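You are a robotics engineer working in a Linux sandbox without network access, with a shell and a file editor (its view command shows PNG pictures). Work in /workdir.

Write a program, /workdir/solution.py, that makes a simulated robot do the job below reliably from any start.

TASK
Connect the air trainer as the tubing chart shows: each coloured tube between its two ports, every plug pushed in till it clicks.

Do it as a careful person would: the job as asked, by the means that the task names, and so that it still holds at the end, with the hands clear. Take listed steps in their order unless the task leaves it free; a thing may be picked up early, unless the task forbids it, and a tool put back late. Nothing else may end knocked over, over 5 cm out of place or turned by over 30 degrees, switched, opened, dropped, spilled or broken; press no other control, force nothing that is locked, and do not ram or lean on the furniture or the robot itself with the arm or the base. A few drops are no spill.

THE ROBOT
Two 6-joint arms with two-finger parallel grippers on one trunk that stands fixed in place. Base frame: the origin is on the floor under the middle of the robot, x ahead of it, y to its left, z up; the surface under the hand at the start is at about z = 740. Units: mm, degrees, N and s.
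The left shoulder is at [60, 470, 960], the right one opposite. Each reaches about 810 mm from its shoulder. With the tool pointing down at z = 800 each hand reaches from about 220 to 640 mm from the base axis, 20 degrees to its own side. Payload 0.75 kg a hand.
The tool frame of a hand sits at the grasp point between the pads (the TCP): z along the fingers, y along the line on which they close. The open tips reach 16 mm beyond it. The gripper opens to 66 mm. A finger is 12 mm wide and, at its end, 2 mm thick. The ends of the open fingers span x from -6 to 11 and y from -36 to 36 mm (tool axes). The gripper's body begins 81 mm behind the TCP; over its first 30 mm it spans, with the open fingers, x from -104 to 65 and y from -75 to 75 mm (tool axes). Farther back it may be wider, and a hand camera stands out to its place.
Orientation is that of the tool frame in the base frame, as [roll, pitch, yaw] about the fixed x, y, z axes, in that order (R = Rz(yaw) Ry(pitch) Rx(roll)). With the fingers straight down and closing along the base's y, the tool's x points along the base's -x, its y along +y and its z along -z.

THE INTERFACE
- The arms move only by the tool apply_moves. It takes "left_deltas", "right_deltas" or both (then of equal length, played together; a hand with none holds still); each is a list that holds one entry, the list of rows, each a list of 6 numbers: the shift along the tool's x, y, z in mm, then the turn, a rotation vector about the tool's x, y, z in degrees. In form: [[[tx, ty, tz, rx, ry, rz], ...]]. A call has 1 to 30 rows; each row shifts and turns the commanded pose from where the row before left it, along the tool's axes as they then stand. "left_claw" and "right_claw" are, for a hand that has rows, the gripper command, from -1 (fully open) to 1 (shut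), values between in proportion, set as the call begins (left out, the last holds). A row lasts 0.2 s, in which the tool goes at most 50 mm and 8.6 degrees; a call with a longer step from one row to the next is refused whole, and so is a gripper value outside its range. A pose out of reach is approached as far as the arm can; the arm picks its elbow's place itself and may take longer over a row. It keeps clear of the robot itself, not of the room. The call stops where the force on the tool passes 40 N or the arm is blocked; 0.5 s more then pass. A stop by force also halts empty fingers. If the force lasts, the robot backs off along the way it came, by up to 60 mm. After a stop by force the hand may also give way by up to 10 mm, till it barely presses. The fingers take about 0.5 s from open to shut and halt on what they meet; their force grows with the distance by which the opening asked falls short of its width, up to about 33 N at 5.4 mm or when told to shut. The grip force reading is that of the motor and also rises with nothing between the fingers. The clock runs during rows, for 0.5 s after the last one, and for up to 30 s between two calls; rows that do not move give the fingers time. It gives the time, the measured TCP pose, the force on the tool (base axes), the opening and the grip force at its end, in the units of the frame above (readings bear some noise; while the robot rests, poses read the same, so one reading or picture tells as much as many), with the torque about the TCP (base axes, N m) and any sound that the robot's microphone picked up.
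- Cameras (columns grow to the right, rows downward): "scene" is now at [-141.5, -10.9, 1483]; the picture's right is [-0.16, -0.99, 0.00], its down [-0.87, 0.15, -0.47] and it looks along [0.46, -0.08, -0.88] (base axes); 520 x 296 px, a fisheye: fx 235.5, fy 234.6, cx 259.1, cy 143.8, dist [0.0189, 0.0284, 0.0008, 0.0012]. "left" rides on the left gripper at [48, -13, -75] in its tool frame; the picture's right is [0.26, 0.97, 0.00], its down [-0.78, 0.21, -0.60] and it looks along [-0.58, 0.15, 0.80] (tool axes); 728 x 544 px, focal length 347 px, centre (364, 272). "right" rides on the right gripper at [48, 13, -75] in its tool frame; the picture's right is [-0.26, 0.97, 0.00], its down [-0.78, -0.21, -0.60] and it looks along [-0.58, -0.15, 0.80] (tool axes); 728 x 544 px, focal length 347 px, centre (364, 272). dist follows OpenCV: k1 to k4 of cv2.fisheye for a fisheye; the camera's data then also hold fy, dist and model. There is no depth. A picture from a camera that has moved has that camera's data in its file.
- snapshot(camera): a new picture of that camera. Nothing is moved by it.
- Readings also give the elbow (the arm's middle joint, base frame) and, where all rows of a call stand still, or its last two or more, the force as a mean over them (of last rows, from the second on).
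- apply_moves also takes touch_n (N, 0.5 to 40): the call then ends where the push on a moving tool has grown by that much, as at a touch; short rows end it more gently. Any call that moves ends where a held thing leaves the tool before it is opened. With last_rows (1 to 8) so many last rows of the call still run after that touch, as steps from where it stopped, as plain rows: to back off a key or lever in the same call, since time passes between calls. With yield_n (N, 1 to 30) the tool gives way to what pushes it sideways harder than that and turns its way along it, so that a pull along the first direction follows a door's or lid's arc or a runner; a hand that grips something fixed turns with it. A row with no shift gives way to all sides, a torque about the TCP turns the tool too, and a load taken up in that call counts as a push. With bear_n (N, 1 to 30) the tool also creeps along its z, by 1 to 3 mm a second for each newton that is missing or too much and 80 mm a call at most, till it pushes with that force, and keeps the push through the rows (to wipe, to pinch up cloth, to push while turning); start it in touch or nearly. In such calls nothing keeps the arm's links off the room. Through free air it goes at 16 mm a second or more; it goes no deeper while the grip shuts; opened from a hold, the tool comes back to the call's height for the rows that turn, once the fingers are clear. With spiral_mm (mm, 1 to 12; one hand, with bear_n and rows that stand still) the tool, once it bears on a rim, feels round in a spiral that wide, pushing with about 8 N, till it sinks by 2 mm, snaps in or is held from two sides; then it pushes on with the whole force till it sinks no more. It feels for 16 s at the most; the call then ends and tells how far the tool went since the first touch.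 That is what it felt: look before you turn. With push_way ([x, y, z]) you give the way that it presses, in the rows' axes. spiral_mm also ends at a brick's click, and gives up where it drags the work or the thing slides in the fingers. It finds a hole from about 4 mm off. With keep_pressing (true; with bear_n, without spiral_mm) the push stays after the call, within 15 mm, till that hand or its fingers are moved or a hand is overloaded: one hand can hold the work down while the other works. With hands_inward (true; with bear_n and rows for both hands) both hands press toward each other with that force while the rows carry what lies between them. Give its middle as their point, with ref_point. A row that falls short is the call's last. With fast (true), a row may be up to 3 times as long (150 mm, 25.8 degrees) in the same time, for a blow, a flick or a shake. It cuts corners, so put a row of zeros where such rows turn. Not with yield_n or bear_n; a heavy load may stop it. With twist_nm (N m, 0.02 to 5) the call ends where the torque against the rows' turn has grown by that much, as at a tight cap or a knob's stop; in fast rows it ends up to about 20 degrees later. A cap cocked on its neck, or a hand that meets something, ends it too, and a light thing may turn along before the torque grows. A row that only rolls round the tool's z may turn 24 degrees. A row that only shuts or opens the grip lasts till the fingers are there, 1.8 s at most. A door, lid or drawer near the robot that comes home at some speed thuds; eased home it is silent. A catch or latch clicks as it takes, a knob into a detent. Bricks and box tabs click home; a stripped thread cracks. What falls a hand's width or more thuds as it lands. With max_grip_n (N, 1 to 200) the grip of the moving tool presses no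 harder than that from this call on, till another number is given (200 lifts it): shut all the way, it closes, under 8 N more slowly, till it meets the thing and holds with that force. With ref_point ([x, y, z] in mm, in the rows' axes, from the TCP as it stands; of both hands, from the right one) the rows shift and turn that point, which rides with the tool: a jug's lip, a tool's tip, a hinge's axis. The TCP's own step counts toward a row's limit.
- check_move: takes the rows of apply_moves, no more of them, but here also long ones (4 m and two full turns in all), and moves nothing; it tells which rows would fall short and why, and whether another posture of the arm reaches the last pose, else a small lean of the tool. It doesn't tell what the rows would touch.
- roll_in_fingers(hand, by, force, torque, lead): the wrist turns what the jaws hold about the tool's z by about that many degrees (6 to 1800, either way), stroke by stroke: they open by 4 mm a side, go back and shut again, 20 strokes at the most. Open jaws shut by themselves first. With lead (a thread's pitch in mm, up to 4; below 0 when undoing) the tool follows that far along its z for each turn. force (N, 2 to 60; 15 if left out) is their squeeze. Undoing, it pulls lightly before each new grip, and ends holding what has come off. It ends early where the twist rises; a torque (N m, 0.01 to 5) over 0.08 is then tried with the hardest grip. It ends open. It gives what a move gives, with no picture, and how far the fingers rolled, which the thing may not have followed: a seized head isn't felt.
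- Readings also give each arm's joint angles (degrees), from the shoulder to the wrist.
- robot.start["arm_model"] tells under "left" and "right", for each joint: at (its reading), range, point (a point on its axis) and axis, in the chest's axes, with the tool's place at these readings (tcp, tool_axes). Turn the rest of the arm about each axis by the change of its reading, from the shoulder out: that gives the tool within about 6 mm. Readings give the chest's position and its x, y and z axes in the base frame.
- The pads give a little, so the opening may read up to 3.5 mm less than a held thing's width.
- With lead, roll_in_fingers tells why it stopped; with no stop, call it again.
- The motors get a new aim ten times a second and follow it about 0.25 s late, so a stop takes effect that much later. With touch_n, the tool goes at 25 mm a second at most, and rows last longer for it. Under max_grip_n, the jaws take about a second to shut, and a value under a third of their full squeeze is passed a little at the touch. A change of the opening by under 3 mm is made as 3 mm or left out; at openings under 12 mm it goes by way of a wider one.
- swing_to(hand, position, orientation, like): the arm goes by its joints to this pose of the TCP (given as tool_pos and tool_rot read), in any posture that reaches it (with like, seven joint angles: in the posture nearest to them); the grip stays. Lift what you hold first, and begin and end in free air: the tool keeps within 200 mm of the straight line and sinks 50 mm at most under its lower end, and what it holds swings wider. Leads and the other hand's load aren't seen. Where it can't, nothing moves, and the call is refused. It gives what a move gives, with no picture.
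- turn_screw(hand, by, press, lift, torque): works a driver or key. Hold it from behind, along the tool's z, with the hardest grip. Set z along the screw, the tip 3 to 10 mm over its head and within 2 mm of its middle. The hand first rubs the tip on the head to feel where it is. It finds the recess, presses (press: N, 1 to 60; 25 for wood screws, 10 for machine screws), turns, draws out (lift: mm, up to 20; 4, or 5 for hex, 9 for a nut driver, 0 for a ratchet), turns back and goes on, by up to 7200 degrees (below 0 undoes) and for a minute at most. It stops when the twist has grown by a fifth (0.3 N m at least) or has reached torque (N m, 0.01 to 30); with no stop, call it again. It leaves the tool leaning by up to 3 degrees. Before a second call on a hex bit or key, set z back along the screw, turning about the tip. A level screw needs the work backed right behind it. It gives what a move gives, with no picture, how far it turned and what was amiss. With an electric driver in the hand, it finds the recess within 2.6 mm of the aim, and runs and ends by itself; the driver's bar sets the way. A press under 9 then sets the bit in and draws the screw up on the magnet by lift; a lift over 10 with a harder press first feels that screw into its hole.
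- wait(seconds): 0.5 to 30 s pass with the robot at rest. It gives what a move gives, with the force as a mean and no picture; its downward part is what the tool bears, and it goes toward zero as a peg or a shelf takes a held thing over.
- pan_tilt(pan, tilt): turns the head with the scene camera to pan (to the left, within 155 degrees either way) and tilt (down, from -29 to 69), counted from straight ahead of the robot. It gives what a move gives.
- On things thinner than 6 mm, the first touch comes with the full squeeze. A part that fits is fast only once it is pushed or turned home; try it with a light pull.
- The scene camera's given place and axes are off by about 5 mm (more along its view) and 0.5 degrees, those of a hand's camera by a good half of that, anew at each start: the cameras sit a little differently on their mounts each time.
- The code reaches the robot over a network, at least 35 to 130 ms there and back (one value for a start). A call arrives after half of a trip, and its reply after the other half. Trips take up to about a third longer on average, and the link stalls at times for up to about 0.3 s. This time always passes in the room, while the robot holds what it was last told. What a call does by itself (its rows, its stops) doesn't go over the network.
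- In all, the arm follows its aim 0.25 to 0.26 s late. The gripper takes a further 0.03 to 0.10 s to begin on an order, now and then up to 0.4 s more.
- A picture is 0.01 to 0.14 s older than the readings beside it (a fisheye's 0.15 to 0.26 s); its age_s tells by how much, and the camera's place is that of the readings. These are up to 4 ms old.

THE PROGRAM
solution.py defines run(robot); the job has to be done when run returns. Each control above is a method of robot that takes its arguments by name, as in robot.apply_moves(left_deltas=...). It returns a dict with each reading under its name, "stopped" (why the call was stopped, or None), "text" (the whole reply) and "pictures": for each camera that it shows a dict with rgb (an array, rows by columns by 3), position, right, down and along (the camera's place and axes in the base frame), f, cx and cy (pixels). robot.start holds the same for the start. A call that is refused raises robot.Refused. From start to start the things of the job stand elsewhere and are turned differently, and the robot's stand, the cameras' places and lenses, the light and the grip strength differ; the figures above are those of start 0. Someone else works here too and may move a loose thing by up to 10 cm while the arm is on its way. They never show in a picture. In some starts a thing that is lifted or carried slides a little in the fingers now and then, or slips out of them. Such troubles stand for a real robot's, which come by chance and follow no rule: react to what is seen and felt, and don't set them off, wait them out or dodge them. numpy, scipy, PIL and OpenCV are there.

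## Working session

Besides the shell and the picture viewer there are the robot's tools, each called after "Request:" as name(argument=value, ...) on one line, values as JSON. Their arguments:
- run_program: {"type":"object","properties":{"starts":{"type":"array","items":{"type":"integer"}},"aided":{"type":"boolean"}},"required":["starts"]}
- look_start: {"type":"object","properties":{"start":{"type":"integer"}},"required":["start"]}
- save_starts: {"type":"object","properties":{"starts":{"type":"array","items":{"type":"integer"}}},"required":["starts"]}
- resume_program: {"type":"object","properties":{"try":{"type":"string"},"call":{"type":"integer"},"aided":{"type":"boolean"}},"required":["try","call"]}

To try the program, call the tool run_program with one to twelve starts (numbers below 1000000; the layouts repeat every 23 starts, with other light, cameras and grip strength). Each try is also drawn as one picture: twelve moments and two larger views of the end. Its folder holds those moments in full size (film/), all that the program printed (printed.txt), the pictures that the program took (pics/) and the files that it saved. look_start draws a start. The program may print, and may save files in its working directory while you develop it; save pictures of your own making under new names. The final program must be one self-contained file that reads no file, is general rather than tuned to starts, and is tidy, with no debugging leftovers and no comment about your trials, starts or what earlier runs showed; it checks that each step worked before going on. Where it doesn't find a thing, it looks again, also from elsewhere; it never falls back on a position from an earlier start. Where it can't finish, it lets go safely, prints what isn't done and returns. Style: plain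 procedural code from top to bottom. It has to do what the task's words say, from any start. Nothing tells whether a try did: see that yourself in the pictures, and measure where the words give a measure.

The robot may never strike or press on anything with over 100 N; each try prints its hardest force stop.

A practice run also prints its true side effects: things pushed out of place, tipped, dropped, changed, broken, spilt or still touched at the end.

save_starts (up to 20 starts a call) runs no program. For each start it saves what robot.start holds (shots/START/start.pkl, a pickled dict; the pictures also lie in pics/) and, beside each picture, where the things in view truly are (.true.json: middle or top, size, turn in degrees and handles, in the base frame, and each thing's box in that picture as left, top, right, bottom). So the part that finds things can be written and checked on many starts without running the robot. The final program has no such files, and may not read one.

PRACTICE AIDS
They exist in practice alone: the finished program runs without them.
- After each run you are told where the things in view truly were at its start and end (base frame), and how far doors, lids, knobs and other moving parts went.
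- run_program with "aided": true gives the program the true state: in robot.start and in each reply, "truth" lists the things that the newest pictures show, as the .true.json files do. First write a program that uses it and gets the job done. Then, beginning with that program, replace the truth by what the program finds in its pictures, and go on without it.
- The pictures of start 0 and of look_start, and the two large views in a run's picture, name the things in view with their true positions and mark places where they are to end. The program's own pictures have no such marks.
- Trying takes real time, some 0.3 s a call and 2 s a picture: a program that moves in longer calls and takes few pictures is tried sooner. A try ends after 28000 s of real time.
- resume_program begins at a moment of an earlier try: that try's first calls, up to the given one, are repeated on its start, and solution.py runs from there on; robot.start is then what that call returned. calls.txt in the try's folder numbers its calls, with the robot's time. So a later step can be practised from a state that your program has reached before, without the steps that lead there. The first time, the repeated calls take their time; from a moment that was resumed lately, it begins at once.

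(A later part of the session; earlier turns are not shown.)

```bash
cd /workdir && cat src/e_survey.py src/f_plan.py
```

```text
# ---------------------------------------------------------------- getting to know the place

def get_bearings(job):
    """Measure the cameras' mounts, find the trainer and learn the errors of both arms."""
    for hand in HANDS:
        side = side_of(hand)
        views = [make_view(job, hand, job["robot"].start["pictures"][hand])]
        for y in (380, 220):
            travel(job, hand, (np.array([370.0, side * y, 900.0]), tool_turn(0, -5)))
            views.append(snapshot(job, hand))
        measure_mount(job, hand, views)
        for x, y, z, tilt, heading in ((330, 130, 880, 45, 0), (380, 90, 860, 45, 0), (300, 60, 900, 50, -10),
                                       (350, 200, 880, 45, -15), (400, 150, 880, 40, -10)):
            travel(job, hand, (np.array([x, 30 + side * y, z], float), tool_turn(side * heading, tilt)), opening=0)
            if find_trainer(job, snapshot(job, hand)):
                break
        else:
            raise RuntimeError("the trainer's ports aren't in sight")
        outer = port_points(job["errors"])[::side][0]
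        for share, back, up, tilt, heading in ((0.0, 130, 70, 30, 0), (0.0, 90, 140, 5, -20), (0.4, 70, 50, 22, 10),
                                               (0.7, 150, 130, 10, 15), (0.9, 120, 60, 15, -15)):
            position = np.array([outer[0] - back, 40 * side + share * (outer[1] - 40 * side), outer[2] + up])
            for step in range(8):
                pose = position + step * np.array([-10, 10 * side, 0]), tool_turn(side * heading, tilt)
                if strain(job, hand, pose) < 6:
                    travel(job, hand, pose, opening=66)
                    look(job, hand)
                    break


def overlook(job, point, height):
    """A picture of this spot on the table from about this height, by the hand that has it easiest."""
    choices = []
    for hand, heading, tilt, share in itertools.product(HANDS, (0, -30, 30), (-12, 0, 12, 24), (1.0, 0.8)):
        rotation = tool_turn(heading, tilt)
        sight = rotation @ [-0.22, 0.0, 1.0]
        camera = np.r_[point[:2], table_height(job)] + sight / sight[2] * height * share
        pose = camera - rotation @ job[hand]["mount"][0], rotation
        cost = strain(job, hand, pose) + abs(heading) / 20 + (tilt + 12) / 18 + 5 * (1 - share) + job[hand]["parked"]
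        choices.append((cost, hand, pose))
    cost, hand, pose = min(choices, key=lambda choice: choice[0])
    if cost == np.inf:
        return None
    travel(job, hand, pose, opening=20)
    return look(job, hand)


def note_view(job, view):
    """Keep where a view shows loose plugs, unless they were seen better before."""
    for colour in CHART:
        for plug, quality in find_plugs(job, view, colour) if open_ports(job, colour) else ():
            noted = job["plugs"][colour]
            same = [np.linalg.norm(note["plug"][0] - plug[0]) < PLUGS_APART for note in noted]
            if all(quality > note["quality"] for note in itertools.compress(noted, same)):
                noted = [note for note, replaced in zip(noted, same) if not replaced]
                noted.append({"plug": level(plug), "quality": quality, "covered": lies_under_tube(view, colour, level(plug))})
                job["plugs"][colour] = sorted(noted, key=lambda note: -note["quality"])


def find_loose(job, colour):
    """Look over the table, first where they were last, till the loose plugs of a tube are seen."""
    wanted, front = len(open_ports(job, colour)), trainer_pose(job["errors"])[0][0]
    hints = job["hints"][colour] + [note["plug"][0] for note in job["plugs"][colour]]
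    middle = hints[0] if hints else port_points(job["errors"])[list(CHART[colour])].mean(axis=0)
    spots = [np.array([x, y, 0.0]) for x in np.arange(front - 70, 200, -110) for y in (-520, -320, -110, 110, 320, 520)]
    spots.sort(key=lambda spot: np.linalg.norm((spot - middle)[:2] * [1.5, 1]))
    job["plugs"][colour], job["hints"][colour], doubted = [], [], []
    for spot in hints[:3] + spots:
        height = 320.0
        while spot is not None:
            view = overlook(job, spot, height)
            if view is not None:
                note_view(job, view)
                show(job, view, colour, 'find')  # DEBUG
            unsure = [note["plug"][0] for note in job["plugs"][colour][:wanted] if note["quality"] < 0.6
                      and all(np.linalg.norm(note["plug"][0] - other) > 20 for other in doubted)]
            spot, height = unsure[0] if unsure else None, 230.0
            doubted += unsure[:1]
        if sum(note["quality"] > 0.3 for note in job["plugs"][colour]) >= wanted:
            break
    found = job["plugs"][colour][:wanted]
    job["covered"] += [note["plug"][0] for note in found if note["covered"]]
    return [note["plug"] for note in found]


def open_ports(job, colour):
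    return [port for port in CHART[colour] if port not in job["filled"]]


def new_job(robot):
    job = {"robot": robot, "errors": np.zeros(len(DOUBT)), "spread": np.diag(DOUBT ** 2), "sightings": [],
           "clicks": 0, "failures": [], "covered": [], "filled": set(), "unsure": set()}
    for notes in ("plugs", "hints", "tries"):
        job[notes] = {colour: [] for colour in CHART}
    for hand in HANDS:
        job[hand] = describe_arm(robot.start, hand)
    return job


# ---------------------------------------------------------------- choosing what to do

def grip_for(tilt):
    """Where a plug taken off the table at this tilt lies in the tool's frame."""
    depth = 15.5 - (6.2 - 5.5 * abs(np.sin(tilt * DEGREE))) / np.cos(tilt * DEGREE)
    return np.array([2.5, 0.0, depth]), tool_turn(0, tilt).T


def tilt_of(grip):
    return np.arcsin(grip[1][2, 0]) / DEGREE


def level(plug):
    return plug[0], turn(0, 0, heading_of(plug))


def hand_points():
    """Points on the surface of the half-open fingers and the gripper's body."""
    fingers = [(x, y * (14 + 0.6 * back), 15.5 - back) for back in range(0, 97, 12) for y in (-1, -0.5, 0.5, 1)
               for x in (-1.9 - 0.35 * back, 8 + 0.28 * back)]
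    around = np.arange(0, 360, 30) * DEGREE
    return np.array(fingers + [(85 * np.cos(a) - 20, 75 * np.sin(a), z) for a in around for z in (-81, -111)])


HAND_POINTS = hand_points()


def trunk_gap(job, hand, tool):
    """How far a hand at this true pose stays off the trunk, also by the readings that the robot goes by."""
    gap = place(tool, HAND_POINTS)[:, 0].min() - TRUNK_FRONT
    angles = posture(job, hand, tool) if 0 < gap < 30 else None
    if angles is None:
        return gap
    read = chain(job[hand], angles - job["errors"][ERRORS_OF[hand]][:6])[0]
    return min(gap, place(read, HAND_POINTS)[:, 0].min() - TRUNK_FRONT)


def pose_cost(job, hand, tool):
    """The strain of a tool pose; infinite where the hand would touch the robot's trunk or the trainer."""
    cost = strain(job, hand, tool)
    if cost == np.inf or trunk_gap(job, hand, tool) < 0:
        return np.inf
    x, y, z = place(compose(invert(trainer_pose(job["errors"])), tool), HAND_POINTS).T
    inside = (x > -6) & (z < -28) | (x > -2) & (z < 12) | (x > 6) & (z < 40) | (x > 18) & (z < 70)
    return np.inf if np.any(inside & (y > -540) & (y < 215)) else cost


def meets_plug(job, tool):
    """Whether a hand that comes down to this pose would meet a plug that stands in its port."""
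    x, y, z = place(compose(invert(trainer_pose(job["errors"])), tool), HAND_POINTS).T
    low = y[(x > SEATED - NIPPLE_END + FERRULE_END - 4) & (z < PLUG_RADIUS + 5)]
    return np.any(np.abs(low[:, None] - PORT_Y[list(job["filled"])]) < PLUG_RADIUS + 6)


def holding_cost(job, hand, plug, grip):
    tool = compose(plug, invert(grip))
    return pose_cost(job, hand, tool) + 0.3 * strain(job, hand, shifted(tool, z=60))


def taking_cost(job, hand, plug, grip):
    return np.inf if meets_plug(job, compose(plug, invert(grip))) else holding_cost(job, hand, plug, grip)


def pinching_cost(job, hand, tool):
    return np.inf if meets_plug(job, tool) else pose_cost(job, hand, tool)


def wrist_turn(job, hand, first, last):
    """How far the tool turns about the vertical as the joints take it from one pose to another."""
    spins = []
    for tool in (first, last):
        x, y, _ = tool[0] - HAND_LENGTH * tool[1][:, 2] - job[hand]["shoulder"]
        swing = np.arctan2(y, x) / DEGREE
        spins.append(swing + wrap(heading_of(tool) + 180 - swing))
    return spins[1] - spins[0]


def colour_of(port):
    return next(colour for colour in CHART if port in CHART[colour])


def side_of_port(port):
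    return 1 if port == CHART[colour_of(port)][0] else -1


def unwound(heading, port):
    """A tube end's heading, counted so that turning it back to zero leaves no loop in the tube."""
    return wrap(heading - 60 * side_of_port(port)) + 60 * side_of_port(port)


def best_roll(job, hand, port, grip):
    """The cost of pushing a plug held like this into a port, and the best roll about its axis for that."""
    tilt = tilt_of(grip)
    if not -3 < tilt < 44:
        return np.inf, 0
    costs = [(holding_cost(job, hand, at_port(job, port, 14, roll), grip)
              + 0.3 * strain(job, hand, compose(at_port(job, port, -50, roll), invert(grip))) + (roll / 14) ** 2, roll)
             for roll in (0, 10, -10, 20, -20)]
    cost, roll = min(costs)
    return cost + ((tilt - 21) / 8) ** 2, roll


def known_covered(job, plug):
    return any(np.linalg.norm((plug[0] - spot)[:2]) < 7 for spot in job["covered"])


def direct_ways(job, plug, port):
    """The ways, each as (cost, hand, tilt), to take a plug from the table straight to its port."""
    ways = []
    for hand, tilt in itertools.product(HANDS, TILTS):
        grip = grip_for(tilt)
        cost = taking_cost(job, hand, plug, grip) + best_roll(job, hand, port, grip)[0]
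        turned = wrist_turn(job, hand, *(compose(pose, invert(grip)) for pose in (plug, at_port(job, port, 0, 0))))
        if cost < np.inf and abs(turned + unwound(heading_of(plug), port)) < 120:
            ways.append((cost + 3 * job["failures"].count((port, hand, tilt)), hand, tilt))
    return ways


def pair_up(job, colour, plugs):
    """Each loose plug with its port. The one that leads as the tube goes to its ports comes first."""
    ports, points = open_ports(job, colour), port_points(job["errors"])
    if len(plugs) < len(ports):
        ports = [ports[int(plugs[0][0][1] > points[ports, 1].mean()) - 1]]
    pairs = list(zip(sorted(plugs, key=lambda plug: -plug[0][1]), ports))
    return pairs if sum(points[port, 1] - plug[0][1] for plug, port in pairs) > 0 else pairs[::-1]


def lies_badly(job, colour, pairs):
    """Whether a short tube had better be laid out afresh before its first plug is taken."""
    if len(pairs) < 2 or TUBE_LENGTH[colour] > LONGEST_LIFTED:
        return False
    stretch = np.linalg.norm(port_points(job["errors"])[pairs[0][1]] - pairs[1][0][0])
    return stretch > TUBE_LENGTH[colour] + 20 or not all(direct_ways(job, *pair) for pair in pairs)


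# ---------------------------------------------------------------- choosing how to shift a tube

FINGERTIPS = np.vstack([finger_corners(10, side)[:4] for side in (1, -1)])
LEANS = sorted(itertools.product(range(-40, 41, 10), range(-30, 31, 10)), key=lambda lean: np.hypot(*lean))


def pinch_pose(job, hand, point, heading, height):
    """The cost and the easiest pose of a hand that pinches a tube of this heading so high over a point."""
    best = np.inf, None
    for tilt, roll in LEANS:
        cost = (tilt / 20) ** 2 + (roll / (10 if height < 5 else 20)) ** 2
        if cost < best[0]:
            rotation = tool_turn(heading, tilt, roll)
            tips = FINGERTIPS @ rotation.T
            tool = np.r_[point[:2] - tips.mean(axis=0)[:2], table_height(job) + height - tips[:, 2].min()], rotation
            best = min(best, (cost + pinching_cost(job, hand, tool), tool), key=lambda each: each[0])
    return best


def place_cost(job, colour, view, path, step):
    """How much speaks against pinching a traced tube at this step: trainer, trunk, other tubes, failed tries."""
    point, failures = path[step][0], job["failures"].count((colour, step // 5))
    if point[0] > trainer_pose(job["errors"])[0][0] - 45 or failures > 1:
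        return np.inf
    hidden = colour_share(view, colour, point[None, None]).item() < 0.4
    cramped = max(0.0, TRUNK_FRONT + 30 - point[0])
    return 60 * clutter(view, colour, point, 12, 12) + 10 * hidden + 0.7 * cramped + 4 * failures


def pinches_at(job, path, step, cost):
    """The ways to pinch a traced tube at this step, for each hand and way round of its fingers."""
    pinches = []
    for hand, flip in itertools.product(HANDS, (0, 180)) if cost < np.inf else ():
        heading = heading_of(path[step]) + flip
        ease, tool = pinch_pose(job, hand, path[step][0], heading, 0)
        if tool is not None:
            pinches.append({"cost": cost + ease, "hand": hand, "flip": flip, "heading": heading, "tool": tool,
                            "step": step, "stretch": path[step - 4:step + 5]})
    return pinches


def lifting_pinches(job, colour, view, path, port, last_crossing):
    """The best places to lift a tube that was traced from a loose plug.

    A short loose tube is taken by its middle, so that it hangs as a U; otherwise a tube is taken near the plug,
    and past the last step where it goes under another tube, through which it would else be threaded."""
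    length = TUBE_LENGTH[colour]
    liftable = length <= LONGEST_LIFTED and len(open_ports(job, colour)) == 2
    pinches = []
    for step in range(10, len(path) - 4, 2):
        along, heading = 4.0 * step, heading_of(path[step])
        whole = liftable and abs(along - length / 2) < 30
        if whole:
            cost, hang, turned = abs(along - length / 2) / 8, max(along, length - along), wrap(180 - 2 * heading) / 2
        else:
            cost, hang = 12 * liftable + abs(along - 65) / 15 if along < 130 else np.inf, along
            turned = 45 * side_of_port(port) - unwound(heading + 180, port)
            cost += AWKWARD * (step < last_crossing)
        pinches += [dict(pinch, whole=whole, turned=turned, hang=hang + NIPPLE_END - FERRULE_END)
                    for pinch in pinches_at(job, path, step, cost + place_cost(job, colour, view, path, step))]
    pinches.sort(key=lambda pinch: -pinch["cost"])
    return list({(pinch["hand"], pinch["flip"], pinch["whole"]): pinch for pinch in pinches}.values())


def laying_points(pinch, landing, port):
    """Where the fingertips go, each as (x, y, height), to set a hanging plug on a landing and draw it flat."""
    way = 0.0 if pinch["whole"] else 45 * side_of_port(port) * DEGREE
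    run = 0.92 * pinch["hang"] if pinch["whole"] else pinch["hang"] + 8
    first = np.r_[landing[:2], pinch["hang"] - 10]
    last = np.array([landing[0] - run * np.cos(way), landing[1] - run * np.sin(way), 10.0])
    return np.vstack([first + 55 * UP, np.linspace(first, last, 5)])


def landings(job, colour, pinch, port):
    """The places, each with its cost, on which a pinched tube's plug can be set down on the way to its port."""
    ports, front = port_points(job["errors"]), trainer_pose(job["errors"])[0][0]
    target = ports[list(CHART[colour]) if pinch["whole"] else [port], 1].mean()
    fixed = [place(plug, [FERRULE_END, 0, 0]) - table_height(job) * UP for plug in seated_plugs(job, colour)]
    slack = TUBE_LENGTH[colour] - 4 * pinch["step"] - 25
    places = []
    for back, aside in itertools.product((85, 70, 125, 165), sorted(range(-400, 401, 20), key=abs)):
        landing = np.array([front - back, target + aside, table_height(job)])
        cost = abs(aside) / 25 + abs(back - 85) / 20
        points = laying_points(pinch, landing, port)[[0, -1]]
        if cost > min([each[0] for each in places], default=np.inf) + 6 or points[1, 0] < NEAREST_LAID or any(
                np.linalg.norm(points - end, axis=1).max() > slack for end in fixed):
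            continue
        for point in points:
            ease, tool = pinch_pose(job, pinch["hand"], point, pinch["heading"] + pinch["turned"], point[2])
            cost += 0.3 * ease
        if cost < np.inf and abs(wrist_turn(job, pinch["hand"], pinch["tool"], tool) - pinch["turned"]) < 120:
            places.append((cost, landing))
    return sorted(places, key=lambda each: each[0])
```

```bash
cd /workdir && cat src/g_act.py
```

```text
# ---------------------------------------------------------------- taking, carrying and letting go

def reach_down(job, hand, tool):
    """Lower the open fingers to this pose, with care on the last stretch, and shut them."""
    move(job, hand, shifted(tool, z=30), shifted(tool, z=18), stride=15.0)
    for height in (7, 1, 0, 0):
        move(job, hand, shifted(tool, z=height), stride=10.0, free=height > 1)
        miss = difference(tool_pose(job, hand), tool)
        if height < 2 and miss[2] < 1.0 and np.linalg.norm(miss[:2]) < 2.5:
            break
    set_fingers(job, hand, 0)
    print('   shut', job[hand]["opening"], 'miss', miss)  # DEBUG


def haul(job, hand, poses):
    """Carry what is in the fingers through these poses, and back again if it snags. Tells whether it got there."""
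    arm, passed = job[hand], [tool_pose(job, hand)]
    for pose in poses:
        through = move(job, hand, pose, stride=20.0)
        if arm["opening"] < 1.0:
            print('   LOST')  # DEBUG
            return False
        lag, force = np.linalg.norm(tool_pose(job, hand)[0] - pose[0]), np.linalg.norm(arm["force"])
        (lag > 7 or force > 10) and print('   haul', pose[0], 'lag %.1f' % lag, arm["force"])  # DEBUG
        if not through or force > (10 if lag > 8 else 16):
            print('   SNAG')  # DEBUG
            move(job, hand, *passed[::-1], stride=20.0, free=False)
            return False
        passed.append(pose)
    return True


def let_go(job, hand):
    """Open the fingers a little and draw them away."""
    set_fingers(job, hand, max(job[hand]["opening"], 7) + 11)
    job[hand]["load"] = None
    tool = tool_pose(job, hand)
    back = -tool[1][:, 2] * [1, 1, 0]
    move(job, hand, shifted(tool, *(15 * UP + 15 * back)), shifted(tool, *(45 * UP + 25 * back)), stride=15.0)


def set_aside(job, hand):
    """Lay down whatever is in the fingers near where it is, clear of the ports."""
    colour, job[hand]["load"] = job[hand]["load"], None
    tool = tool_pose(job, hand)
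    if job[hand]["opening"] > 1.0:
        tool = shifted(tool, x=min(0.0, trainer_pose(job["errors"])[0][0] - 85 - tool[0][0]))
        low = shifted(tool, z=table_height(job) + 5 - place(tool, FINGERTIPS)[:, 2].min())
        move(job, hand, tool, shifted(low, z=10), stride=15.0, free=False)
        move(job, hand, low, stride=8.0, free=False)
    let_go(job, hand)
    job["hints"][colour].insert(0, tool[0])


# ---------------------------------------------------------------- shifting a tube

def tracings(job, colour, plug, height, length):
    """Look at a plug's tube from one place after another, and give each view with the tube as traced in it."""
    for back, aside, distance in TRACING_VIEWS:
        view = overlook(job, place(plug, [-back, aside, 0]), distance)
        if view is not None:
            show(job, view, colour, 'trace')  # DEBUG
            yield view, trace_tube(job, view, colour, plug, height, length)


def plan_shift(job, colour, plug, port, dearest):
    """Look at a tube and at where it should go. Returns the pinch and the landing, or None."""
    plans, last_crossing = [], 0
    for view, path in tracings(job, colour, plug, TUBE_RADIUS, 184):
        last_crossing = max([last_crossing, *crossings(view, colour, path)])
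        for pinch in lifting_pinches(job, colour, view, path, port, last_crossing):
            places = landings(job, colour, pinch, port) if pinch["cost"] < dearest else None
            plans += [(pinch, places)] if places else []
        print('   traced', len(path), 'plans', len(plans), 'crossing', last_crossing)  # DEBUG
        if any(pinch["cost"] < 12 for pinch, _ in plans):
            break
    if not plans:
        return None
    pinch, places = min(plans, key=lambda plan: plan[0]["cost"] + plan[1][0][0])
    view = overlook(job, places[0][1] - [30, 0, 0], 300.0)
    if view is not None:
        places = [(cost + 60 * clutter(view, colour, landing - [30, 0, 0], 30, 55 if pinch["whole"] else 25), landing)
                  for cost, landing in places]
    return pinch, min(places, key=lambda each: each[0])[1]


def pinch_tube(job, colour, pinch):
    """Look at the chosen place on a tube from both sides, and pinch it. Tells whether it is held."""
    hand, tool = pinch["hand"], pinch["tool"]
    aside = 20 * pinch["stretch"][0][1][:, 1]
    above = shifted(tool, x=max(0.0, abs(aside[0]) + 8 - trunk_gap(job, hand, tool)), z=75)
    job["failures"].append((colour, pinch["step"] // 5))
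    travel(job, hand, shifted(above, *(25 * UP + aside)), shifted(above, *aside), opening=18)
    views = [look(job, hand)]
    show(job, views[-1], colour, 'pinch')  # DEBUG
    move(job, hand, shifted(above, *-aside), stride=20.0)
    views.append(look(job, hand))
    show(job, views[-1], colour, 'pinch')  # DEBUG
    found = locate_stretch(job, views, colour, pinch["stretch"])
    print('   aside', found)  # DEBUG
    if found is None:
        return False
    shift, height = found
    tool = shifted(tool, *shift[:2], height - 7 if height > 12 else 0.0)
    if pinching_cost(job, hand, tool) == np.inf:
        return False
    move(job, hand, shifted(tool, z=45), stride=20.0)
    reach_down(job, hand, tool)
    if 1.0 < job[hand]["opening"] < 6.5:
        job[hand]["load"] = colour
        return True
    let_go(job, hand)
    return False


def fingertips(job, hand):
    """Where a hand's fingertips are, as (x, y, height over the table)."""
    return place(tool_pose(job, hand), FINGERTIPS).mean(axis=0) - table_height(job) * UP


def pinching_poses(job, pinch, way):
    """The poses that take a pinch along a way of (fingertips' place, share of its turn), as far as in reach."""
    poses = [pinch_pose(job, pinch["hand"], point, pinch["heading"] + share * pinch["turned"], point[2])[1]
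             for point, share in way]
    return [pose for pose in poses if pose is not None]


def shift_tube(job, colour, plug, port, dearest=np.inf):
    """Lift a tube till its plug hangs free, and lay it out with the plug pointing at the trainer.

    It goes as near to the port as the hand reaches. Tells whether there was a way to try that."""
    plan = plan_shift(job, colour, plug, port, dearest)
    if plan is None:
        return False
    job["tries"][colour].append("shifted")
    pinch, landing = plan
    hand = pinch["hand"]
    print('   shift', hand, 'whole' if pinch["whole"] else 'near', 4 * pinch["step"], pinch["stretch"][4][0], round(pinch["heading"]), round(pinch["turned"]), 'cost %.1f' % pinch["cost"], 'to', landing)  # DEBUG
    if not pinch_tube(job, colour, pinch):
        print('   FAILED pinch')  # DEBUG
        return True
    top, *laying = laying_points(pinch, landing, port)
    low = fingertips(job, hand) + 33 * UP
    high = low if seated_plugs(job, colour) else np.array([max(low[0], 290.0), low[1], max(low[2], top[2])])
    shares = np.linspace(0, 1, 2 + int(np.linalg.norm(top - high) / 80 + abs(pinch["turned"]) / 60))
    way = [(point, 0.0) for point in np.linspace(low, high, 1 + int((high[2] - low[2]) / 55), endpoint=False)]
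    way += [(high + share * (top - high), share) for share in shares]
    job["plugs"][colour] = []
    if haul(job, hand, pinching_poses(job, pinch, way)):
        move(job, hand, *pinching_poses(job, pinch, [(point, 1.0) for point in laying]), stride=12.0, free=False)
        job["hints"][colour].insert(0, landing - [40, 0, 0])
        job["failures"].pop()
    else:
        print('   FAILED shift')  # DEBUG
        job["hints"][colour].insert(0, fingertips(job, hand))
    let_go(job, hand)
    return True


def drags_at(job, path, step, cost, goal):
    """The ways to pinch a traced tube at this step and drag that place low over the table to a goal."""
    goal = np.array([max(goal[0], NEAREST_LAID), goal[1], 15.0])
    drags = [dict(pinch, goal=goal, turned=0.0) for pinch in pinches_at(job, path, step, cost)]
    for drag in drags:
        drag["cost"] += pinch_pose(job, drag["hand"], goal, drag["heading"], goal[2])[0]
    return [drag for drag in drags if drag["cost"] < np.inf]


def drag_tube(job, colour, drags):
    """Do the easiest of these drags. Tells whether there was one to try."""
    if not drags:
        return False
    drag = min(drags, key=lambda each: each["cost"])
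    hand = drag["hand"]
    job["tries"][colour].append("dragged")
    print('   draw', hand, 4 * drag["step"], drag["stretch"][4][0], round(drag["heading"]), 'cost %.1f' % drag["cost"], 'to', drag["goal"])  # DEBUG
    if pinch_tube(job, colour, drag):
        start = fingertips(job, hand) + 12 * UP
        points = np.linspace(start, drag["goal"], 2 + int(np.linalg.norm(drag["goal"] - start) / 20))
        if haul(job, hand, pinching_poses(job, drag, [(point, 0.0) for point in points])):
            job["failures"].pop()
        job["hints"][colour].insert(0, fingertips(job, hand) + [40, 0, 0])
        let_go(job, hand)
    return True


def draw_clear(job, colour, plug):
    """Pinch a tube close behind its plug and draw the plug backwards from under what hangs over it."""
    for view, path in tracings(job, colour, plug, TUBE_RADIUS, 80):
        drags = []
        for step in range(4, len(path) - 4, 2):
            cost = place_cost(job, colour, view, path, step) + step / 3
            drags += drags_at(job, path, step, cost, place(path[step], [45, 0, 0]) - [20, 0, 0])
        if drag_tube(job, colour, [drag for drag in drags if drag["cost"] < AWKWARD]):
            return True
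    return False


def draw_out(job, colour):
    """Follow a tube from its seated end as far as it lies open, pinch it there and draw it away from the trainer.

    That brings out a loose plug that is hidden or cornered."""
    drags = []
    for plug in seated_plugs(job, colour):
        for view, path in tracings(job, colour, plug, PORT_HEIGHT / 2, TUBE_LENGTH[colour] - 40):
            crossed = crossings(view, colour, path)
            for step in range(24, len(path) - 4, 3):
                cost = place_cost(job, colour, view, path, step) + 25 * np.sum(crossed <= step) - step / 2
                drags += drags_at(job, path, step, cost, place(plug, [FERRULE_END + 40 - 4 * step, 0, 0]))
    return drag_tube(job, colour, drags)


# ---------------------------------------------------------------- handling a plug

def holds_plug(job, hand):
    return 12.0 < job[hand]["opening"] < 16.8


def measure_grip(job, hand, colour, view, grip):
    """Where the plug lies in the fingers, which may have let it slide. None if it isn't seen there."""
    tool = true_tool(job, hand, view["angles"])
    best = 0.0, None
    for pitch, along in ((0, 0), (0, 6), (0, -6), (20, 0), (-20, 0), (40, 0), (-40, 0), (0, -12)):
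        plug = compose(compose(tool, grip), (np.array([along, 0.0, 0.0]), turn(0, pitch, 0)))
        plug, match, _ = fit_plug(job, view, colour, plug, (5, 0.5, 4, 3, 10, 1.5), (14, 10, 6, 4, 3, 3), held=True)
        best = max(best, (match, compose(invert(tool), plug)), key=lambda each: each[0])
        if match > 0.8:
            break
    return best[1] if best[0] > 0.6 else None


def side_step(job, view, plug):
    """How far to one side of a plug the open fingers must stand to come down between it and its neighbours."""
    others = [place(invert(plug), other[0]) for colour in CHART if open_ports(job, colour)
              for other, _ in find_plugs(job, view, colour)]
    return sum((aside - np.sign(aside) * PICKING_WIDTH) / 2 for along, aside, _ in others
               if abs(along) < 20 and PLUGS_APART < abs(aside) < PICKING_WIDTH)


def pick_up(job, hand, colour, plug, grip):
    """Take a plug off the table, drawing its nipple back from under whatever may lie on it.

    Returns where it lies in the fingers, or None if it isn't held."""
    for _ in range(3):
        tool = compose(plug, invert(grip))
        if taking_cost(job, hand, plug, grip) == np.inf:
            return None
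        travel(job, hand, shifted(tool, z=90), shifted(tool, z=48), opening=PICKING_WIDTH)
        view = look(job, hand)
        show(job, view, colour, 'pick')  # DEBUG
        seen = [each for each, _ in find_plugs(job, view, colour)]
        fitted, match, _ = fit_plug(job, view, colour, plug, (6, 6, 3, 5, 6, 10), (12, 8, 6, 4, 3, 3))
        seen += [fitted] if match > 0.6 else []
        if not seen:
            return None
        found = level(min(seen, key=lambda each: np.linalg.norm(each[0] - plug[0])))
        change, plug = difference(found, plug), found
        print('   pick', hand, plug[0], round(heading_of(plug)), 'change', change, 'match %.2f' % match)  # DEBUG
        if np.linalg.norm(change[:2]) < 8 and abs(change[5]) < 10:
            break
        if np.linalg.norm(change[:2]) > 25 or abs(change[5]) > 30:
            return None
    if lies_under_tube(view, colour, plug) and not known_covered(job, plug):
        print('   COVERED')  # DEBUG
        job["covered"].append(plug[0])
        return None
    plug[0][2] = np.clip(plug[0][2], table_height(job) + PLUG_RADIUS, table_height(job) + 16)
    tool = shifted(compose(plug, invert(grip)), *(side_step(job, view, plug) * plug[1][:, 1]))
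    side_step(job, view, plug) and print('   SIDESTEP', side_step(job, view, plug))  # DEBUG
    reach_down(job, hand, tool)
    if holds_plug(job, hand):
        job[hand]["load"] = colour
        back = shifted(tool, *(-24 * plug[1][:, 0]))
        tool = back if pose_cost(job, hand, back) < np.inf else tool
        move(job, hand, shifted(tool, z=5), shifted(tool, z=25), stride=12.0)
        view = look(job, hand)
        held = measure_grip(job, hand, colour, view, grip) if holds_plug(job, hand) else None
        show(job, view, colour, 'held')  # DEBUG
        if held is not None:
            print('   grip', difference(compose(invert(grip), held), (np.zeros(3), np.eye(3))))  # DEBUG
            return held
        move(job, hand, shifted(tool, z=2), stride=12.0, free=False)
    let_go(job, hand)
    return None


def carry(job, hand, goal, grip):
    """Carry the held plug low over the table to a pose."""
    start, height = compose(tool_pose(job, hand), grip), table_height(job) + 62
    first, last = (joints_for(job, hand, compose((np.r_[pose[0][:2], height], pose[1]), invert(grip)))
                   for pose in (start, goal))
    poses = []
    for share in np.linspace(0, 1, 2 + int(np.linalg.norm(goal[0] - start[0]) / 50 + np.abs(last - first).max() / 40)):
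        rotation = compose(true_tool(job, hand, first + share * (last - first)), grip)[1]
        poses.append(compose((np.r_[(start[0] + share * (goal[0] - start[0]))[:2], height], rotation), invert(grip)))
    return haul(job, hand, [pose for pose in poses if strain(job, hand, pose) < np.inf])


def tip_offset(job, hand, port, grip):
    """How deep the held plug's tip is in a port, and how far it is off the port's axis."""
    tip = place(compose(tool_pose(job, hand), grip), [NIPPLE_END, 0, 0])
    return (tip - port_points(job["errors"])[port]) @ trainer_pose(job["errors"])[1]


def pushing_aim(job, hand, plug, grip, force):
    """The joints' aim at which the soft arm, held up at this plug pose, puts this force on the plug's tip."""
    arm = job[hand]
    angles = joints_for(job, hand, compose(plug, invert(grip)))
    tool, axes, points = chain(arm, angles)
    give = twists(axes, points, place(compose(tool, grip), [NIPPLE_END, 0, 0]))[:3].T / DEGREE / STIFFNESS[:, None]
    lead = give @ trainer_pose(job["errors"])[1] @ force
    lead += give[:, 1] * (np.clip(lead[0], -LONGEST_LEAD, LONGEST_LEAD) - lead[0]) / give[0, 1]
    return angles + lead + arm["drift"]


def sight_port(job, hand, colour, port, grip, roll):
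    """Look at the held plug and its port together. Returns the grip as it is now, or None if it won't do."""
    for depth in (-38, -24):
        move(job, hand, compose(shifted(at_port(job, port, depth, roll), z=-4), invert(grip)), stride=12.0)
        view = look(job, hand)
        seen = measure_grip(job, hand, colour, view, grip) if holds_plug(job, hand) else None
        show(job, view, colour, 'line')  # DEBUG
        if seen is None or best_roll(job, hand, port, seen)[0] == np.inf:
            return None
        print('   line', depth, port in view["rings"], 'grip change', difference(compose(invert(grip), seen), (np.zeros(3), np.eye(3))), 'tip', tip_offset(job, hand, port, seen))  # DEBUG
        grip = seen
    return grip


def find_mouth(job, hand, port, grip, roll):
    """Set the plug's tip on the port and work it into the bore with light pushes to all sides."""
    for depth in (-14, -9, -5, -2.5, 2.5):
        if not move(job, hand, compose(at_port(job, port, depth, roll), invert(grip)), stride=8.0, free=depth < 0):
            return False
        depth > -3 and print('   near', depth, tip_offset(job, hand, port, grip), job[hand]["force"])  # DEBUG
    for size in (2.0, 3.0, 4.0, 5.0, None):
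        depth, *aside = tip_offset(job, hand, port, grip)
        if depth > 2.8 or np.hypot(*aside) > 4 or size is None:
            return depth > 2.8 and np.hypot(*aside) < 3
        inward = -np.array(aside) * (2.5 if depth < 1 else 1.0) / max(0.7, np.hypot(*aside))
        forces = [(push, *(inward + size * np.array(way))) for way in ((0, 1), (1, 0), (0, -1), (-1, 0))
                  for push in (7.0, 7.0, 2.5)] + [(6.0, 0.0, 0.0)] * 2
        plug = at_port(job, port, depth + 1, roll)
        if not send_aims(job, hand, [pushing_aim(job, hand, plug, grip, force) for force in forces]):
            return False
        print('   seek', size, tip_offset(job, hand, port, grip), job[hand]["force"])  # DEBUG


def push_home(job, hand, port, grip, roll):
    """Push straight along the port's axis, harder by steps and rocking a little if it binds, till it clicks."""
    arm, clicks = job[hand], job["clicks"]
    rocking = [(0, 0)] + [(size * pitch, size * yaw) for size in (1.5, 3.0, 4.5)
                          for pitch, yaw in ((1, 0), (-1, 0), (0, 0.6), (0, -0.6))]
    force, trim, lean, stalls = 6.0, np.zeros(6), np.zeros(2), 0
    depth, *aside = tip_offset(job, hand, port, grip)
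    mouth = shifted(at_port(job, port, NIPPLE_END, 0), 0.0, *aside)
    for _ in range(30):
        force = min(force + 4, 22.0 if depth > 6 else 11.0)
        rock = np.clip(lean + rocking[stalls], -5, 5)
        plug = compose(mouth, (np.zeros(3), turn(0, *rock)))
        plug = compose(plug, (np.array([depth + 1.5 - NIPPLE_END, 0.0, 0.0]), turn(roll, 0, 0)))
        stopped = not send_aims(job, hand, [pushing_aim(job, hand, plug, grip, (force, 0, 0)) + trim] * 2, 10.0)
        offset = tip_offset(job, hand, port, grip)
        print('   push', force, rock, offset, arm["force"], difference(compose(tool_pose(job, hand), grip), plug)[3:], job["clicks"] - clicks)  # DEBUG
        if stopped or job["clicks"] > clicks or not holds_plug(job, hand) or offset[0] > 19 or np.hypot(*offset[1:]) > 5:
            break
        reached = joints_for(job, hand, compose(shifted(plug, offset[0] - depth - 1.5), invert(grip)))
        trim = np.clip(trim + 0.4 * (reached - arm["angles"]), -1, 1)
        if offset[0] > depth + 0.6:
            lean, stalls = rock, 0
        elif force >= (18 if depth > 6 else 11):
            stalls += 1
        if stalls == len(rocking):
            break
        depth = offset[0]
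    send_aims(job, hand, [arm["angles"] + arm["drift"]], stride=20.0)
    return job["clicks"] > clicks and offset[0] > 11


def draw_back(job, hand, port, grip, roll):
    """Pull a plug that hasn't clicked straight out of its port again."""
    for force in (0, 3, 5, 7, 9, 12, 15, 18):
        depth = tip_offset(job, hand, port, grip)[0]
        if depth > 2.2:
            send_aims(job, hand, [pushing_aim(job, hand, at_port(job, port, depth - 4, roll), grip, (-force, 0, 0))], 10.0)
            print('   back', force, tip_offset(job, hand, port, grip), job[hand]["force"])  # DEBUG
    move(job, hand, compose(at_port(job, port, -25, roll), invert(grip)), stride=8.0, free=False)


def plug_in(job, hand, colour, port, grip, roll):
    """Line the held plug up with its port and push it home. Tells whether it clicked."""
    for _ in range(4):
        grip = sight_port(job, hand, colour, port, grip, roll)
        if grip is None:
            break
        if find_mouth(job, hand, port, grip, roll) and push_home(job, hand, port, grip, roll):
            return True
        draw_back(job, hand, port, grip, roll)
    return False
```

```bash
cd /workdir && cat src/h_job.py; cat harness.py; cat tmp/resume.sh tmp/brief.sh tmp/push.py tmp/v3.py
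```

```text
# ---------------------------------------------------------------- the job

def connect(job, colour, plug, port, hand, tilt):
    """Take a plug from the table and push it into its port. Tells how far that got; the hand ends empty."""
    grip = pick_up(job, hand, colour, plug, grip_for(tilt))
    if grip is None:
        return "stuck"
    job["plugs"][colour] = [note for note in job["plugs"][colour] if note["plug"] is not plug]
    cost, roll = best_roll(job, hand, port, grip)
    if cost == np.inf or not carry(job, hand, at_port(job, port, -55, roll), grip):
        set_aside(job, hand)
        return "stuck"
    if not plug_in(job, hand, colour, port, grip, roll):
        set_aside(job, hand)
        check_ports(job, [port])
        return "missed"
    job["filled"].add(port)
    let_go(job, hand)
    return "in"


def free_tube(job, colour, pairs):
    """Move a tube whose plugs can't be taken as they lie, by the gentlest means first. Tells if there was one."""
    dragging = job["tries"][colour][-2:] != ["dragged", "dragged"]
    return (dragging and any(known_covered(job, plug) and draw_clear(job, colour, plug) for plug, _ in pairs)
            or any(shift_tube(job, colour, *pair, AWKWARD) for pair in pairs)
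            or dragging and draw_out(job, colour)
            or any(shift_tube(job, colour, *pair) for pair in pairs))


def advance(job, colour):
    """Take one loose plug of a tube to its port, or lay the tube so that it can be. Tells if there was a way."""
    save(job, 'c%d' % job['robot'].n)  # DEBUG
    plugs, tries = find_loose(job, colour), job["tries"][colour]
    if not plugs:
        print(colour, 'NOT FOUND')  # DEBUG
        return draw_out(job, colour)
    pairs = pair_up(job, colour, plugs)
    ways = sorted([(known_covered(job, pair[0]), cost + 20 * rank, *pair, hand, tilt) for rank, pair in enumerate(pairs)
                   for cost, hand, tilt in direct_ways(job, *pair)], key=lambda way: way[:2])
    print(colour, 'call', job["robot"].n, [(p[0].round(), round(heading_of(p)), port) for p, port in pairs], [(w[0], round(w[1], 1), *w[3:]) for w in ways[:1]])  # DEBUG
    if not ways or ways[0][0] or tries[-2:] == ["stuck", "stuck"]:
        if free_tube(job, colour, pairs):
            return True
    elif tries.count("shifted") < 3 and lies_badly(job, colour, pairs):
        if any(shift_tube(job, colour, *pair) for pair in pairs):
            return True
    if ways:
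        _, _, plug, port, hand, tilt = ways[0]
        job["failures"].append((port, hand, tilt))
        tries.append(connect(job, colour, plug, port, hand, tilt))
        tries[-1] != "in" and print('   FAILED', tries[-1])  # DEBUG
    return bool(ways)


def plug_depth(job, view, port):
    """How deep a view shows the right plug in a port: zero if the port is bare, None if the view doesn't tell."""
    colour = colour_of(port)
    for depth in (SEATED, 8.0, 2.0):
        plug, match, visible = fit_plug(job, view, colour, at_port(job, port, depth, 0), (5, 1, 1, 15, 2, 2), (6, 4, 3, 3))
        tip = (place(plug, [NIPPLE_END, 0, 0]) - port_points(job["errors"])[port]) @ trainer_pose(job["errors"])[1]
        if match > 0.6 and visible > 0.5 and tip[0] > 1 and np.hypot(*tip[1:]) < 4:
            return tip[0]
    plug = at_port(job, port, SEATED, 0)
    in_sight = visible_outline(job, view, plug, False)[2] > 0.6
    return 0.0 if in_sight and overlap(view, colour, plug) < 0.2 else None


def see_depths(job, ports, height, back):
    """How deep the plugs stand in some neighbouring ports, measured against the other plugs in the picture."""
    view = overlook(job, port_points(job["errors"])[[ports[0], ports[-1]]].mean(axis=0) - [back, 0, 0], height)
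    if view is None:
        return {}
    show(job, view, 'red', 'check')  # DEBUG
    around = [port for port in job["filled"] if PORT_Y[ports[-1]] - 90 < PORT_Y[port] < PORT_Y[ports[0]] + 90]
    depths = {port: plug_depth(job, view, port) for port in set(ports + around)}
    home = [depth for depth in depths.values() if depth and depth > 9]
    error = np.median(home) - SEATED if len(home) > 2 else 0.0
    print('   check', ports, {p: d and round(float(d), 1) for p, d in depths.items()})  # DEBUG
    return {port: depths[port] and max(depths[port] - error, 1.0) for port in ports if depths[port] is not None}


def push_again(job, port, depth):
    """Take hold of a plug that stands part way in its port and push it home.

    One that is still latched goes home without a click, so it is put in afresh only at the second try."""
    colour, grip, again = colour_of(port), grip_for(TILTS[1]), port in job["unsure"]
    job["filled"].add(port)
    job["unsure"].add(port)
    (_, roll), hand = min((best_roll(job, hand, port, grip), hand) for hand in HANDS)
    tool = compose(at_port(job, port, depth, roll), invert(grip))
    travel(job, hand, shifted(tool, -40, 0, 90), shifted(tool, -10, 0, 45), opening=PICKING_WIDTH)
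    reach_down(job, hand, tool)
    grip = measure_grip(job, hand, colour, look(job, hand), grip) if holds_plug(job, hand) else None
    if grip is not None and not push_home(job, hand, port, grip, roll) and again:
        draw_back(job, hand, port, grip, roll)
        job[hand]["load"] = colour
        if not plug_in(job, hand, colour, port, grip, roll):
            set_aside(job, hand)
            return
    let_go(job, hand)


def check_ports(job, ports):
    """Look whether these ports hold their plugs, again from elsewhere if in doubt, and push home what isn't."""
    depths = {}
    for height, back in ((240.0, 15.0), (190.0, 40.0), (160.0, 25.0)):
        left = [port for port in ports if 0 < depths.get(port, 1.0) < SHORT_OF_HOME]
        while left:
            near = [port for port in left if PORT_Y[left[0]] - PORT_Y[port] < 190]
            depths.update(see_depths(job, near, height, back))
            left = left[len(near):]
    for port, depth in depths.items():
        if depth == 0:
            port in job["filled"] and print('   NOT SEATED', port, depth)  # DEBUG
            job["filled"].discard(port)
            job["unsure"].discard(port)
            job["hints"][colour_of(port)].append(at_port(job, port, -50, 0)[0])
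        elif depth < SHORT_OF_HOME or port not in job["filled"]:
            print('   NOT SEATED', port, depth)  # DEBUG
            push_again(job, port, depth)
        else:
            job["unsure"].discard(port)


def clear_hands(job):
    """Lay down what a hand still holds and take both hands away."""
    for hand in HANDS:
        if job[hand]["load"] is not None:
            set_aside(job, hand)
        park(job, hand)


def attempt(job, step, *details):
    """Do one step of the job. If an arm can't go on with it, say so and clear the hands."""
    try:
        return step(job, *details)
    except (RuntimeError, job["robot"].Refused) as trouble:
        print("Broke off a step:", trouble)
        clear_hands(job)
        return True


def missing(job):
    return [port for port in range(len(PORTS)) if port not in job["filled"] or port in job["unsure"]]


def connect_all(job):
    """Go through the tubes and check all ports, and again for what is still missing."""
    for _ in range(5):
        job["failures"] = []
        for colour in ORDER:
            for _ in range(9):
                if not open_ports(job, colour) or not attempt(job, advance, colour):
                    break
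        save(job, 'c%d' % job['robot'].n)  # DEBUG
        attempt(job, check_ports, list(range(len(PORTS))))
        if not missing(job):
            return


def run(robot):
    job = new_job(robot)
    robot.job = job  # DEBUG
    try:
        get_bearings(job)
        print('trainer', trainer_pose(job['errors'])[0], job['errors'][3])  # DEBUG
        connect_all(job)
        clear_hands(job)
    except (RuntimeError, robot.Refused) as trouble:
        print("Had to give up:", trouble)
    for port in missing(job):
        print(f"Not done: the {colour_of(port)} tube has not clicked into {PORTS[port]}.")
    if not missing(job):
        print("All five tubes are connected.")
import pickle, time, os, numpy as np
np.set_printoptions(precision=1, suppress=True, linewidth=200)
class Tap:
    """Counts the calls and keeps the replies, for looking at a try afterwards."""
    def __init__(s, robot, n=0):
        s.robot=robot; s.start=robot.start; s.Refused=robot.Refused; s.n=n; s.log=[]; s.truth={}; s.last=robot.start; s.t0=time.time()
    def __getattr__(s, name):
        f=getattr(s.robot,name)
        def call(**kw):
            r=f(**kw); s.n+=1
            s.log.append((s.n,name,kw,{k:v for k,v in r.items() if k!='pictures'}))
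            if name=='snapshot': s.pic=r
            else: s.last=r
            if r.get('stopped') or r.get('heard'): print('  [call %d]'%s.n, (r.get('stopped') or '').split(';')[0][-60:], r.get('heard') or '')
            return r
        return call
def save(job, name):
    j={k:v for k,v in job.items() if k!='robot'}
    j['n']=job['robot'].n
    pickle.dump(j,open(name+'.pkl','wb')); print('checkpoint',name,'at call',j['n'])
def restore(robot, path):
    j=pickle.load(open(path,'rb')); j['robot']=Tap(robot,j.pop('n'))
    j['plugs']={c:[e if isinstance(e,dict) else {'plug':e[0],'quality':e[1],'covered':False} for e in v] for c,v in j['plugs'].items()}
    j.setdefault('clicks',0); j.setdefault('failures',[])
    for h in ('left','right'): j[h]['shoulder']=j[h]['chest']+j[h]['points'][1]; j[h].setdefault('load',None)
    return j
def keep(job, view, name):
    v={k:x for k,x in view.items() if k not in('layers','hsv','grey')}; v['rgb']=v['rgb'].astype(np.uint8)
    j={k:x for k,x in job.items() if k not in('robot','sightings','views')}
    os.makedirs('v',exist_ok=True); pickle.dump((j,v,job['robot'].pic.get('truth')),open('v/%04d_%s.pkl'%(job['robot'].n,name),'wb'))
def load_view(path):
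    j,v,t=pickle.load(open(path,'rb')); v['rgb']=v['rgb'].astype(np.float32); v['grey']=v['rgb'].mean(2); v['layers']={}; j.setdefault('sightings',[]); return j,v,t
def dump(job, name='log'):
    pickle.dump(job['robot'].log, open(name+'.pkl','wb'))
def show(job, v, c, name):
    keep(job, v, name)
    if job['robot'].pic.get('truth'): print(name, job['robot'].n, [(t['centre'], t['yaw']+90, t['tilt']) for t in job['robot'].pic.get('truth',[]) if t['name']==c+' tube plug'])

import builtins
def print(*a):
    with open('debug.txt','a') as f: builtins.print(*a,file=f)
#!/bin/bash
# resume.sh run call : make solution.py go on from a checkpoint
cat > /workdir/solution.py <<P
import sys, builtins, traceback
sys.path.insert(0, '/workdir')
import lib, harness
def run(robot):
    job = harness.restore(robot, '/workdir/runs/$1/c$2.pkl')
    job.setdefault('covered', [])
    try:
        ${3:-pass}
        lib.connect_all(job); lib.clear_hands(job)
    except Exception:
        builtins.print(traceback.format_exc()[-900:])
    finally:
        harness.dump(job)
        builtins.print('FILLED', len(job['filled']), job['unsure'])
P
#!/bin/bash
grep -v "checkpoint\|   near\|   push\|   line\|   carry\|   seek\|snap\|   back\|^   check\|   grip\|None {'stops so far\|^   pick\|^   shut 1[34]" $1/debug.txt | sed 's/array//g; s/np.float64//g; s/  */ /g; s/\.,/,/g; s/\.\]/]/g; s/[()]//g' | cut -c1-130
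import sys,re
L=open('/workdir/runs/%s/debug.txt'%sys.argv[1].replace('s','_start')).read().split('\n')
i=next(k for k,l in enumerate(L) if ' call %s '%sys.argv[2] in l and not l.startswith('check'))
for l in L[i:]:
    if l.startswith('checkpoint'): break
    if not l.startswith(('   pick','   near -2')): print(re.sub(' +',' ',l)[:120])
import sys; sys.path.insert(0,'/workdir')
from lib import *; from harness import *; from mont import mont
import glob
# v3.py run cols scale n n n : upright montage of kept views
d=glob.glob('runs/%s/v'%sys.argv[1].replace('s','_start'))[0]
ims=[]
for a in sys.argv[4:]:
    fs=sorted(glob.glob(d+'/*.pkl'))
    fs=[f for f in fs if int(f.split('/')[-1][:4])>=int(a)][:1] if a.isdigit() else [f for f in fs if a in f.split('/')[-1]]
    for f in fs:
        j,v,t=load_view(f); im=v['rgb'].astype(np.uint8)[:,:,::-1].copy()
        cv2.putText(im,f.split('/')[-1][:-4]+' '+v['hand'],(5,30),0,1.0,(0,255,255),2); ims.append(im)
mont(ims,'tmp/m.png',int(sys.argv[2]),float(sys.argv[3]))
```

```bash
cd /workdir && cat tmp/cov3.py; ls runs/039_start50 | head -40; ls runs/039_start50/v; du -sh runs; df -h /workdir | tail -1
```

```text
import sys; sys.path.insert(0,'/workdir')
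import builtins
from lib import *; from harness import *; from mont import mont
import glob,re
P=builtins.print
SPACE=np.array([(x,y,z) for x in range(-8,11,3) for y in (-10,-5,0,5,10) for z in range(6,40,3)],float)
ims=[]; n=0
for d in sorted(sum((glob.glob('runs/%s_*'%a) for a in sys.argv[1:]),[])):
    fs=sorted(glob.glob(d+'/v/*.pkl')); txt=open(d+'/debug.txt').read()
    calls=[(int(m.group(2)),m.group(1)) for m in re.finditer(r'^(\w+) call (\d+)',txt,re.M)]
    for i,f in enumerate(fs):
        if not f.endswith('_pick.pkl') or fs[i+1].endswith('_pick.pkl'): continue
        k=int(f.split('/')[-1][:4]); colour=[c for m,c in calls if m<k][-1]
        j,v,t=load_view(f); tool=true_tool(j,v['hand'],v['angles'])
        seen=[p for p,_ in find_plugs(j,v,colour)]
        if not seen: continue
        plug=level(min(seen,key=lambda p:np.linalg.norm((p[0]-tool[0])[:2]))); n+=1
        best=None
        for g in fs[i-1::-1]:
            if g.endswith('_pick.pkl'): continue
            if not g.endswith('_find.pkl'): break
            j2,v2,_=load_view(g)
            for p,q in find_plugs(j2,v2,colour):
                if np.linalg.norm((p[0]-plug[0])[:2])<15 and (best is None or q>best[0]): best=q,v2,level(p)
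        if best is None: continue
        _,v2,p2=best
        TOP=np.array([(x,y,3) for x in range(-13,7) for y in (-5,-2.5,0,2.5,5)],float)
        a=other_tubes(v,colour,place(plug,TOP)).mean(); b=other_tubes(v2,colour,place(p2,TOP)).mean()
        if a or b: P(d[5:].replace('_start','s'),k,colour,'%.2f %.2f'%(a,b),fs[i+1].split('_')[-1][:-4],end=' | ')
c225.pkl
c267.pkl
c302.pkl
c335.pkl
c367.pkl
c383.pkl
c409.pkl
c419.pkl
c442.pkl
c475.pkl
c521.pkl
c553.pkl
c586.pkl
c642.pkl
c669.pkl
c690.pkl
c726.pkl
calls.txt
debug.txt
film
film.png
log.pkl
pics
printed.txt
solution.py
v
0228_find.pkl
0230_trace.pkl
0232_trace.pkl
0234_trace.pkl
0236_trace.pkl
0238_trace.pkl
0240_trace.pkl
0242_trace.pkl
0245_trace.pkl
0248_pinch.pkl
0250_pinch.pkl
0270_find.pkl
0272_pick.pkl
0278_held.pkl
0284_line.pkl
0286_line.pkl
0306_find.pkl
0308_trace.pkl
0314_pinch.pkl
0316_pinch.pkl
0339_find.pkl
0341_pick.pkl
0347_held.pkl
0352_line.pkl
0354_line.pkl
0370_find.pkl
0372_pick.pkl
0380_held.pkl
0386_find.pkl
0388_pick.pkl
0396_held.pkl
0402_line.pkl
0409_check.pkl
0411_find.pkl
0413_pick.pkl
0422_find.pkl
0424_pick.pkl
0430_held.pkl
0435_line.pkl
0442_check.pkl
0444_find.pkl
0446_find.pkl
0448_find.pkl
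0450_find.pkl
0452_find.pkl
0454_pick.pkl
0461_held.pkl
0466_line.pkl
0468_line.pkl
0475_check.pkl
0477_find.pkl
0479_pick.pkl
0487_held.pkl
0491_line.pkl
0493_line.pkl
0514_line.pkl
0521_check.pkl
0523_find.pkl
0525_pick.pkl
0532_held.pkl
0536_line.pkl
0538_line.pkl
0556_find.pkl
0558_trace.pkl
0564_pinch.pkl
0566_pinch.pkl
0590_find.pkl
0592_find.pkl
0594_find.pkl
0597_find.pkl
0599_find.pkl
0602_find.pkl
0604_find.pkl
0606_find.pkl
0609_find.pkl
0612_pick.pkl
0619_held.pkl
0624_line.pkl
0626_line.pkl
0645_find.pkl
0647_pick.pkl
0655_held.pkl
0660_line.pkl
0662_line.pkl
0669_check.pkl
0671_find.pkl
0673_trace.pkl
0675_pinch.pkl
0677_pinch.pkl
0693_find.pkl
0695_pick.pkl
0701_held.pkl
0707_line.pkl
0709_line.pkl
0730_check.pkl
0732_check.pkl
0735_check.pkl
8.8G	runs
/dev/vda        252G   12G   71G  14% /
```

```bash
cd /workdir && tmp/brief.sh runs/039_start50 | head -120
```

```text
red call 228 [[497, 138, 746], -83, 0] []
 traced 40 plans 0 crossing 32
 traced 43 plans 0 crossing 35
 traced 25 plans 0 crossing 35
 traced 47 plans 0 crossing 35
 draw left 204 [375.9 161. 760.2] 275 cost -25.5 to [318.5 13.5 15. ]
 aside [ 4.5, 0.4, -0. ], 7.0
 shut 1.9 miss [ 0.6 -0.6 0.2 -0.1 -0.2 0.3]
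red call 270 [[410, 282, 749], 59, 0] [False, 0.5, 0, 'left', 21]
yellow call 306 [[ 457, -232, 747], -9, 3, [ 445, -300, 752], -10, 4] [False, 27.9, 4, 'right', 28]
 traced 47 plans 4 crossing 6
 shift right whole 136 [ 314.1 -239.1 743.2] 80 10 cost 0.1 to [446. 99.8 740.2]
 aside [-1. , 0.2, -0. ], 3.0
 shut 2.2 miss [ 0.3 -0.1 0.6 0. -0. -0. ]
yellow call 339 [[413, 70, 749], 4, 4, [383, 205, 749], 42, 3] [False, 0.0, 4, 'left', 21]
yellow call 370 [[380, 206, 753], 39, 3] [False, 0.0, 3, 'left', 21]
 FAILED stuck
yellow call 386 [[384, 200, 752], 57, 3] [False, 0.8, 3, 'left', 28]
 FAILED missed
yellow call 411 [[429, 146, 749], 19, 3] [False, 1.0, 3, 'left', 13]
 shut 2.5 miss [ 0.9 0.6 0.9 0.2 -0. 0.1]
 FAILED stuck
yellow call 422 [[428, 156, 748], 40, 3] [False, 3.0, 3, 'left', 21]
 FAILED missed
yellow call 452 [[438, 160, 745], 42, 3] [False, 3.8, 3, 'left', 28]
 FAILED missed
yellow call 477 [[449, 146, 749], 28, 3] [False, 4.0, 3, 'left', 13]
 FAILED missed
yellow call 523 [[454, 135, 749], -8, 3] [False, 6.0, 3, 'left', 21]
blue call 556 [[414, 386, 750], -9, 8, [425, 453, 749], -9, 6] [False, 32.5, 6, 'left', 13]
 traced 47 plans 4 crossing 0
 shift left whole 136 [271.3 428.6 743.2] 284 -14 cost 1.6 to [430.9 -48.2 740.2]
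 aside [-0, -0, 0], -1.0
 shut 2.8 miss [ 0.2 -1.2 0.8 -0.1 0.3 -0.2]
blue call 609 [[413, -81, 748], -30, 6, [ 396, -103, 748], -10, 8] [False, 0.5, 6, 'right', 21]
blue call 645 [[ 395, -105, 748], -7, 8] [False, 0.0, 8, 'right', 21]
 shut 15.5 miss [ 1.9 1.3 2.6 0.3 -0.2 0.6]
 FAILED missed
blue call 671 [[ 435, -132, 748], -38, 8] [True, 0.8, 8, 'right', 28]
 draw right 16 [ 406. -109.4 743.1] 145 cost 1.3 to [349.1 -83.6 15. ]
 aside [-0, -0, 0], 13.0
 shut 1.9 miss [ 0.1 -0.2 0.8 -0.1 -0. -0.1]
blue call 693 [[ 378, -111, 747], -49, 8] [False, 0.8, 8, 'right', 28]
```

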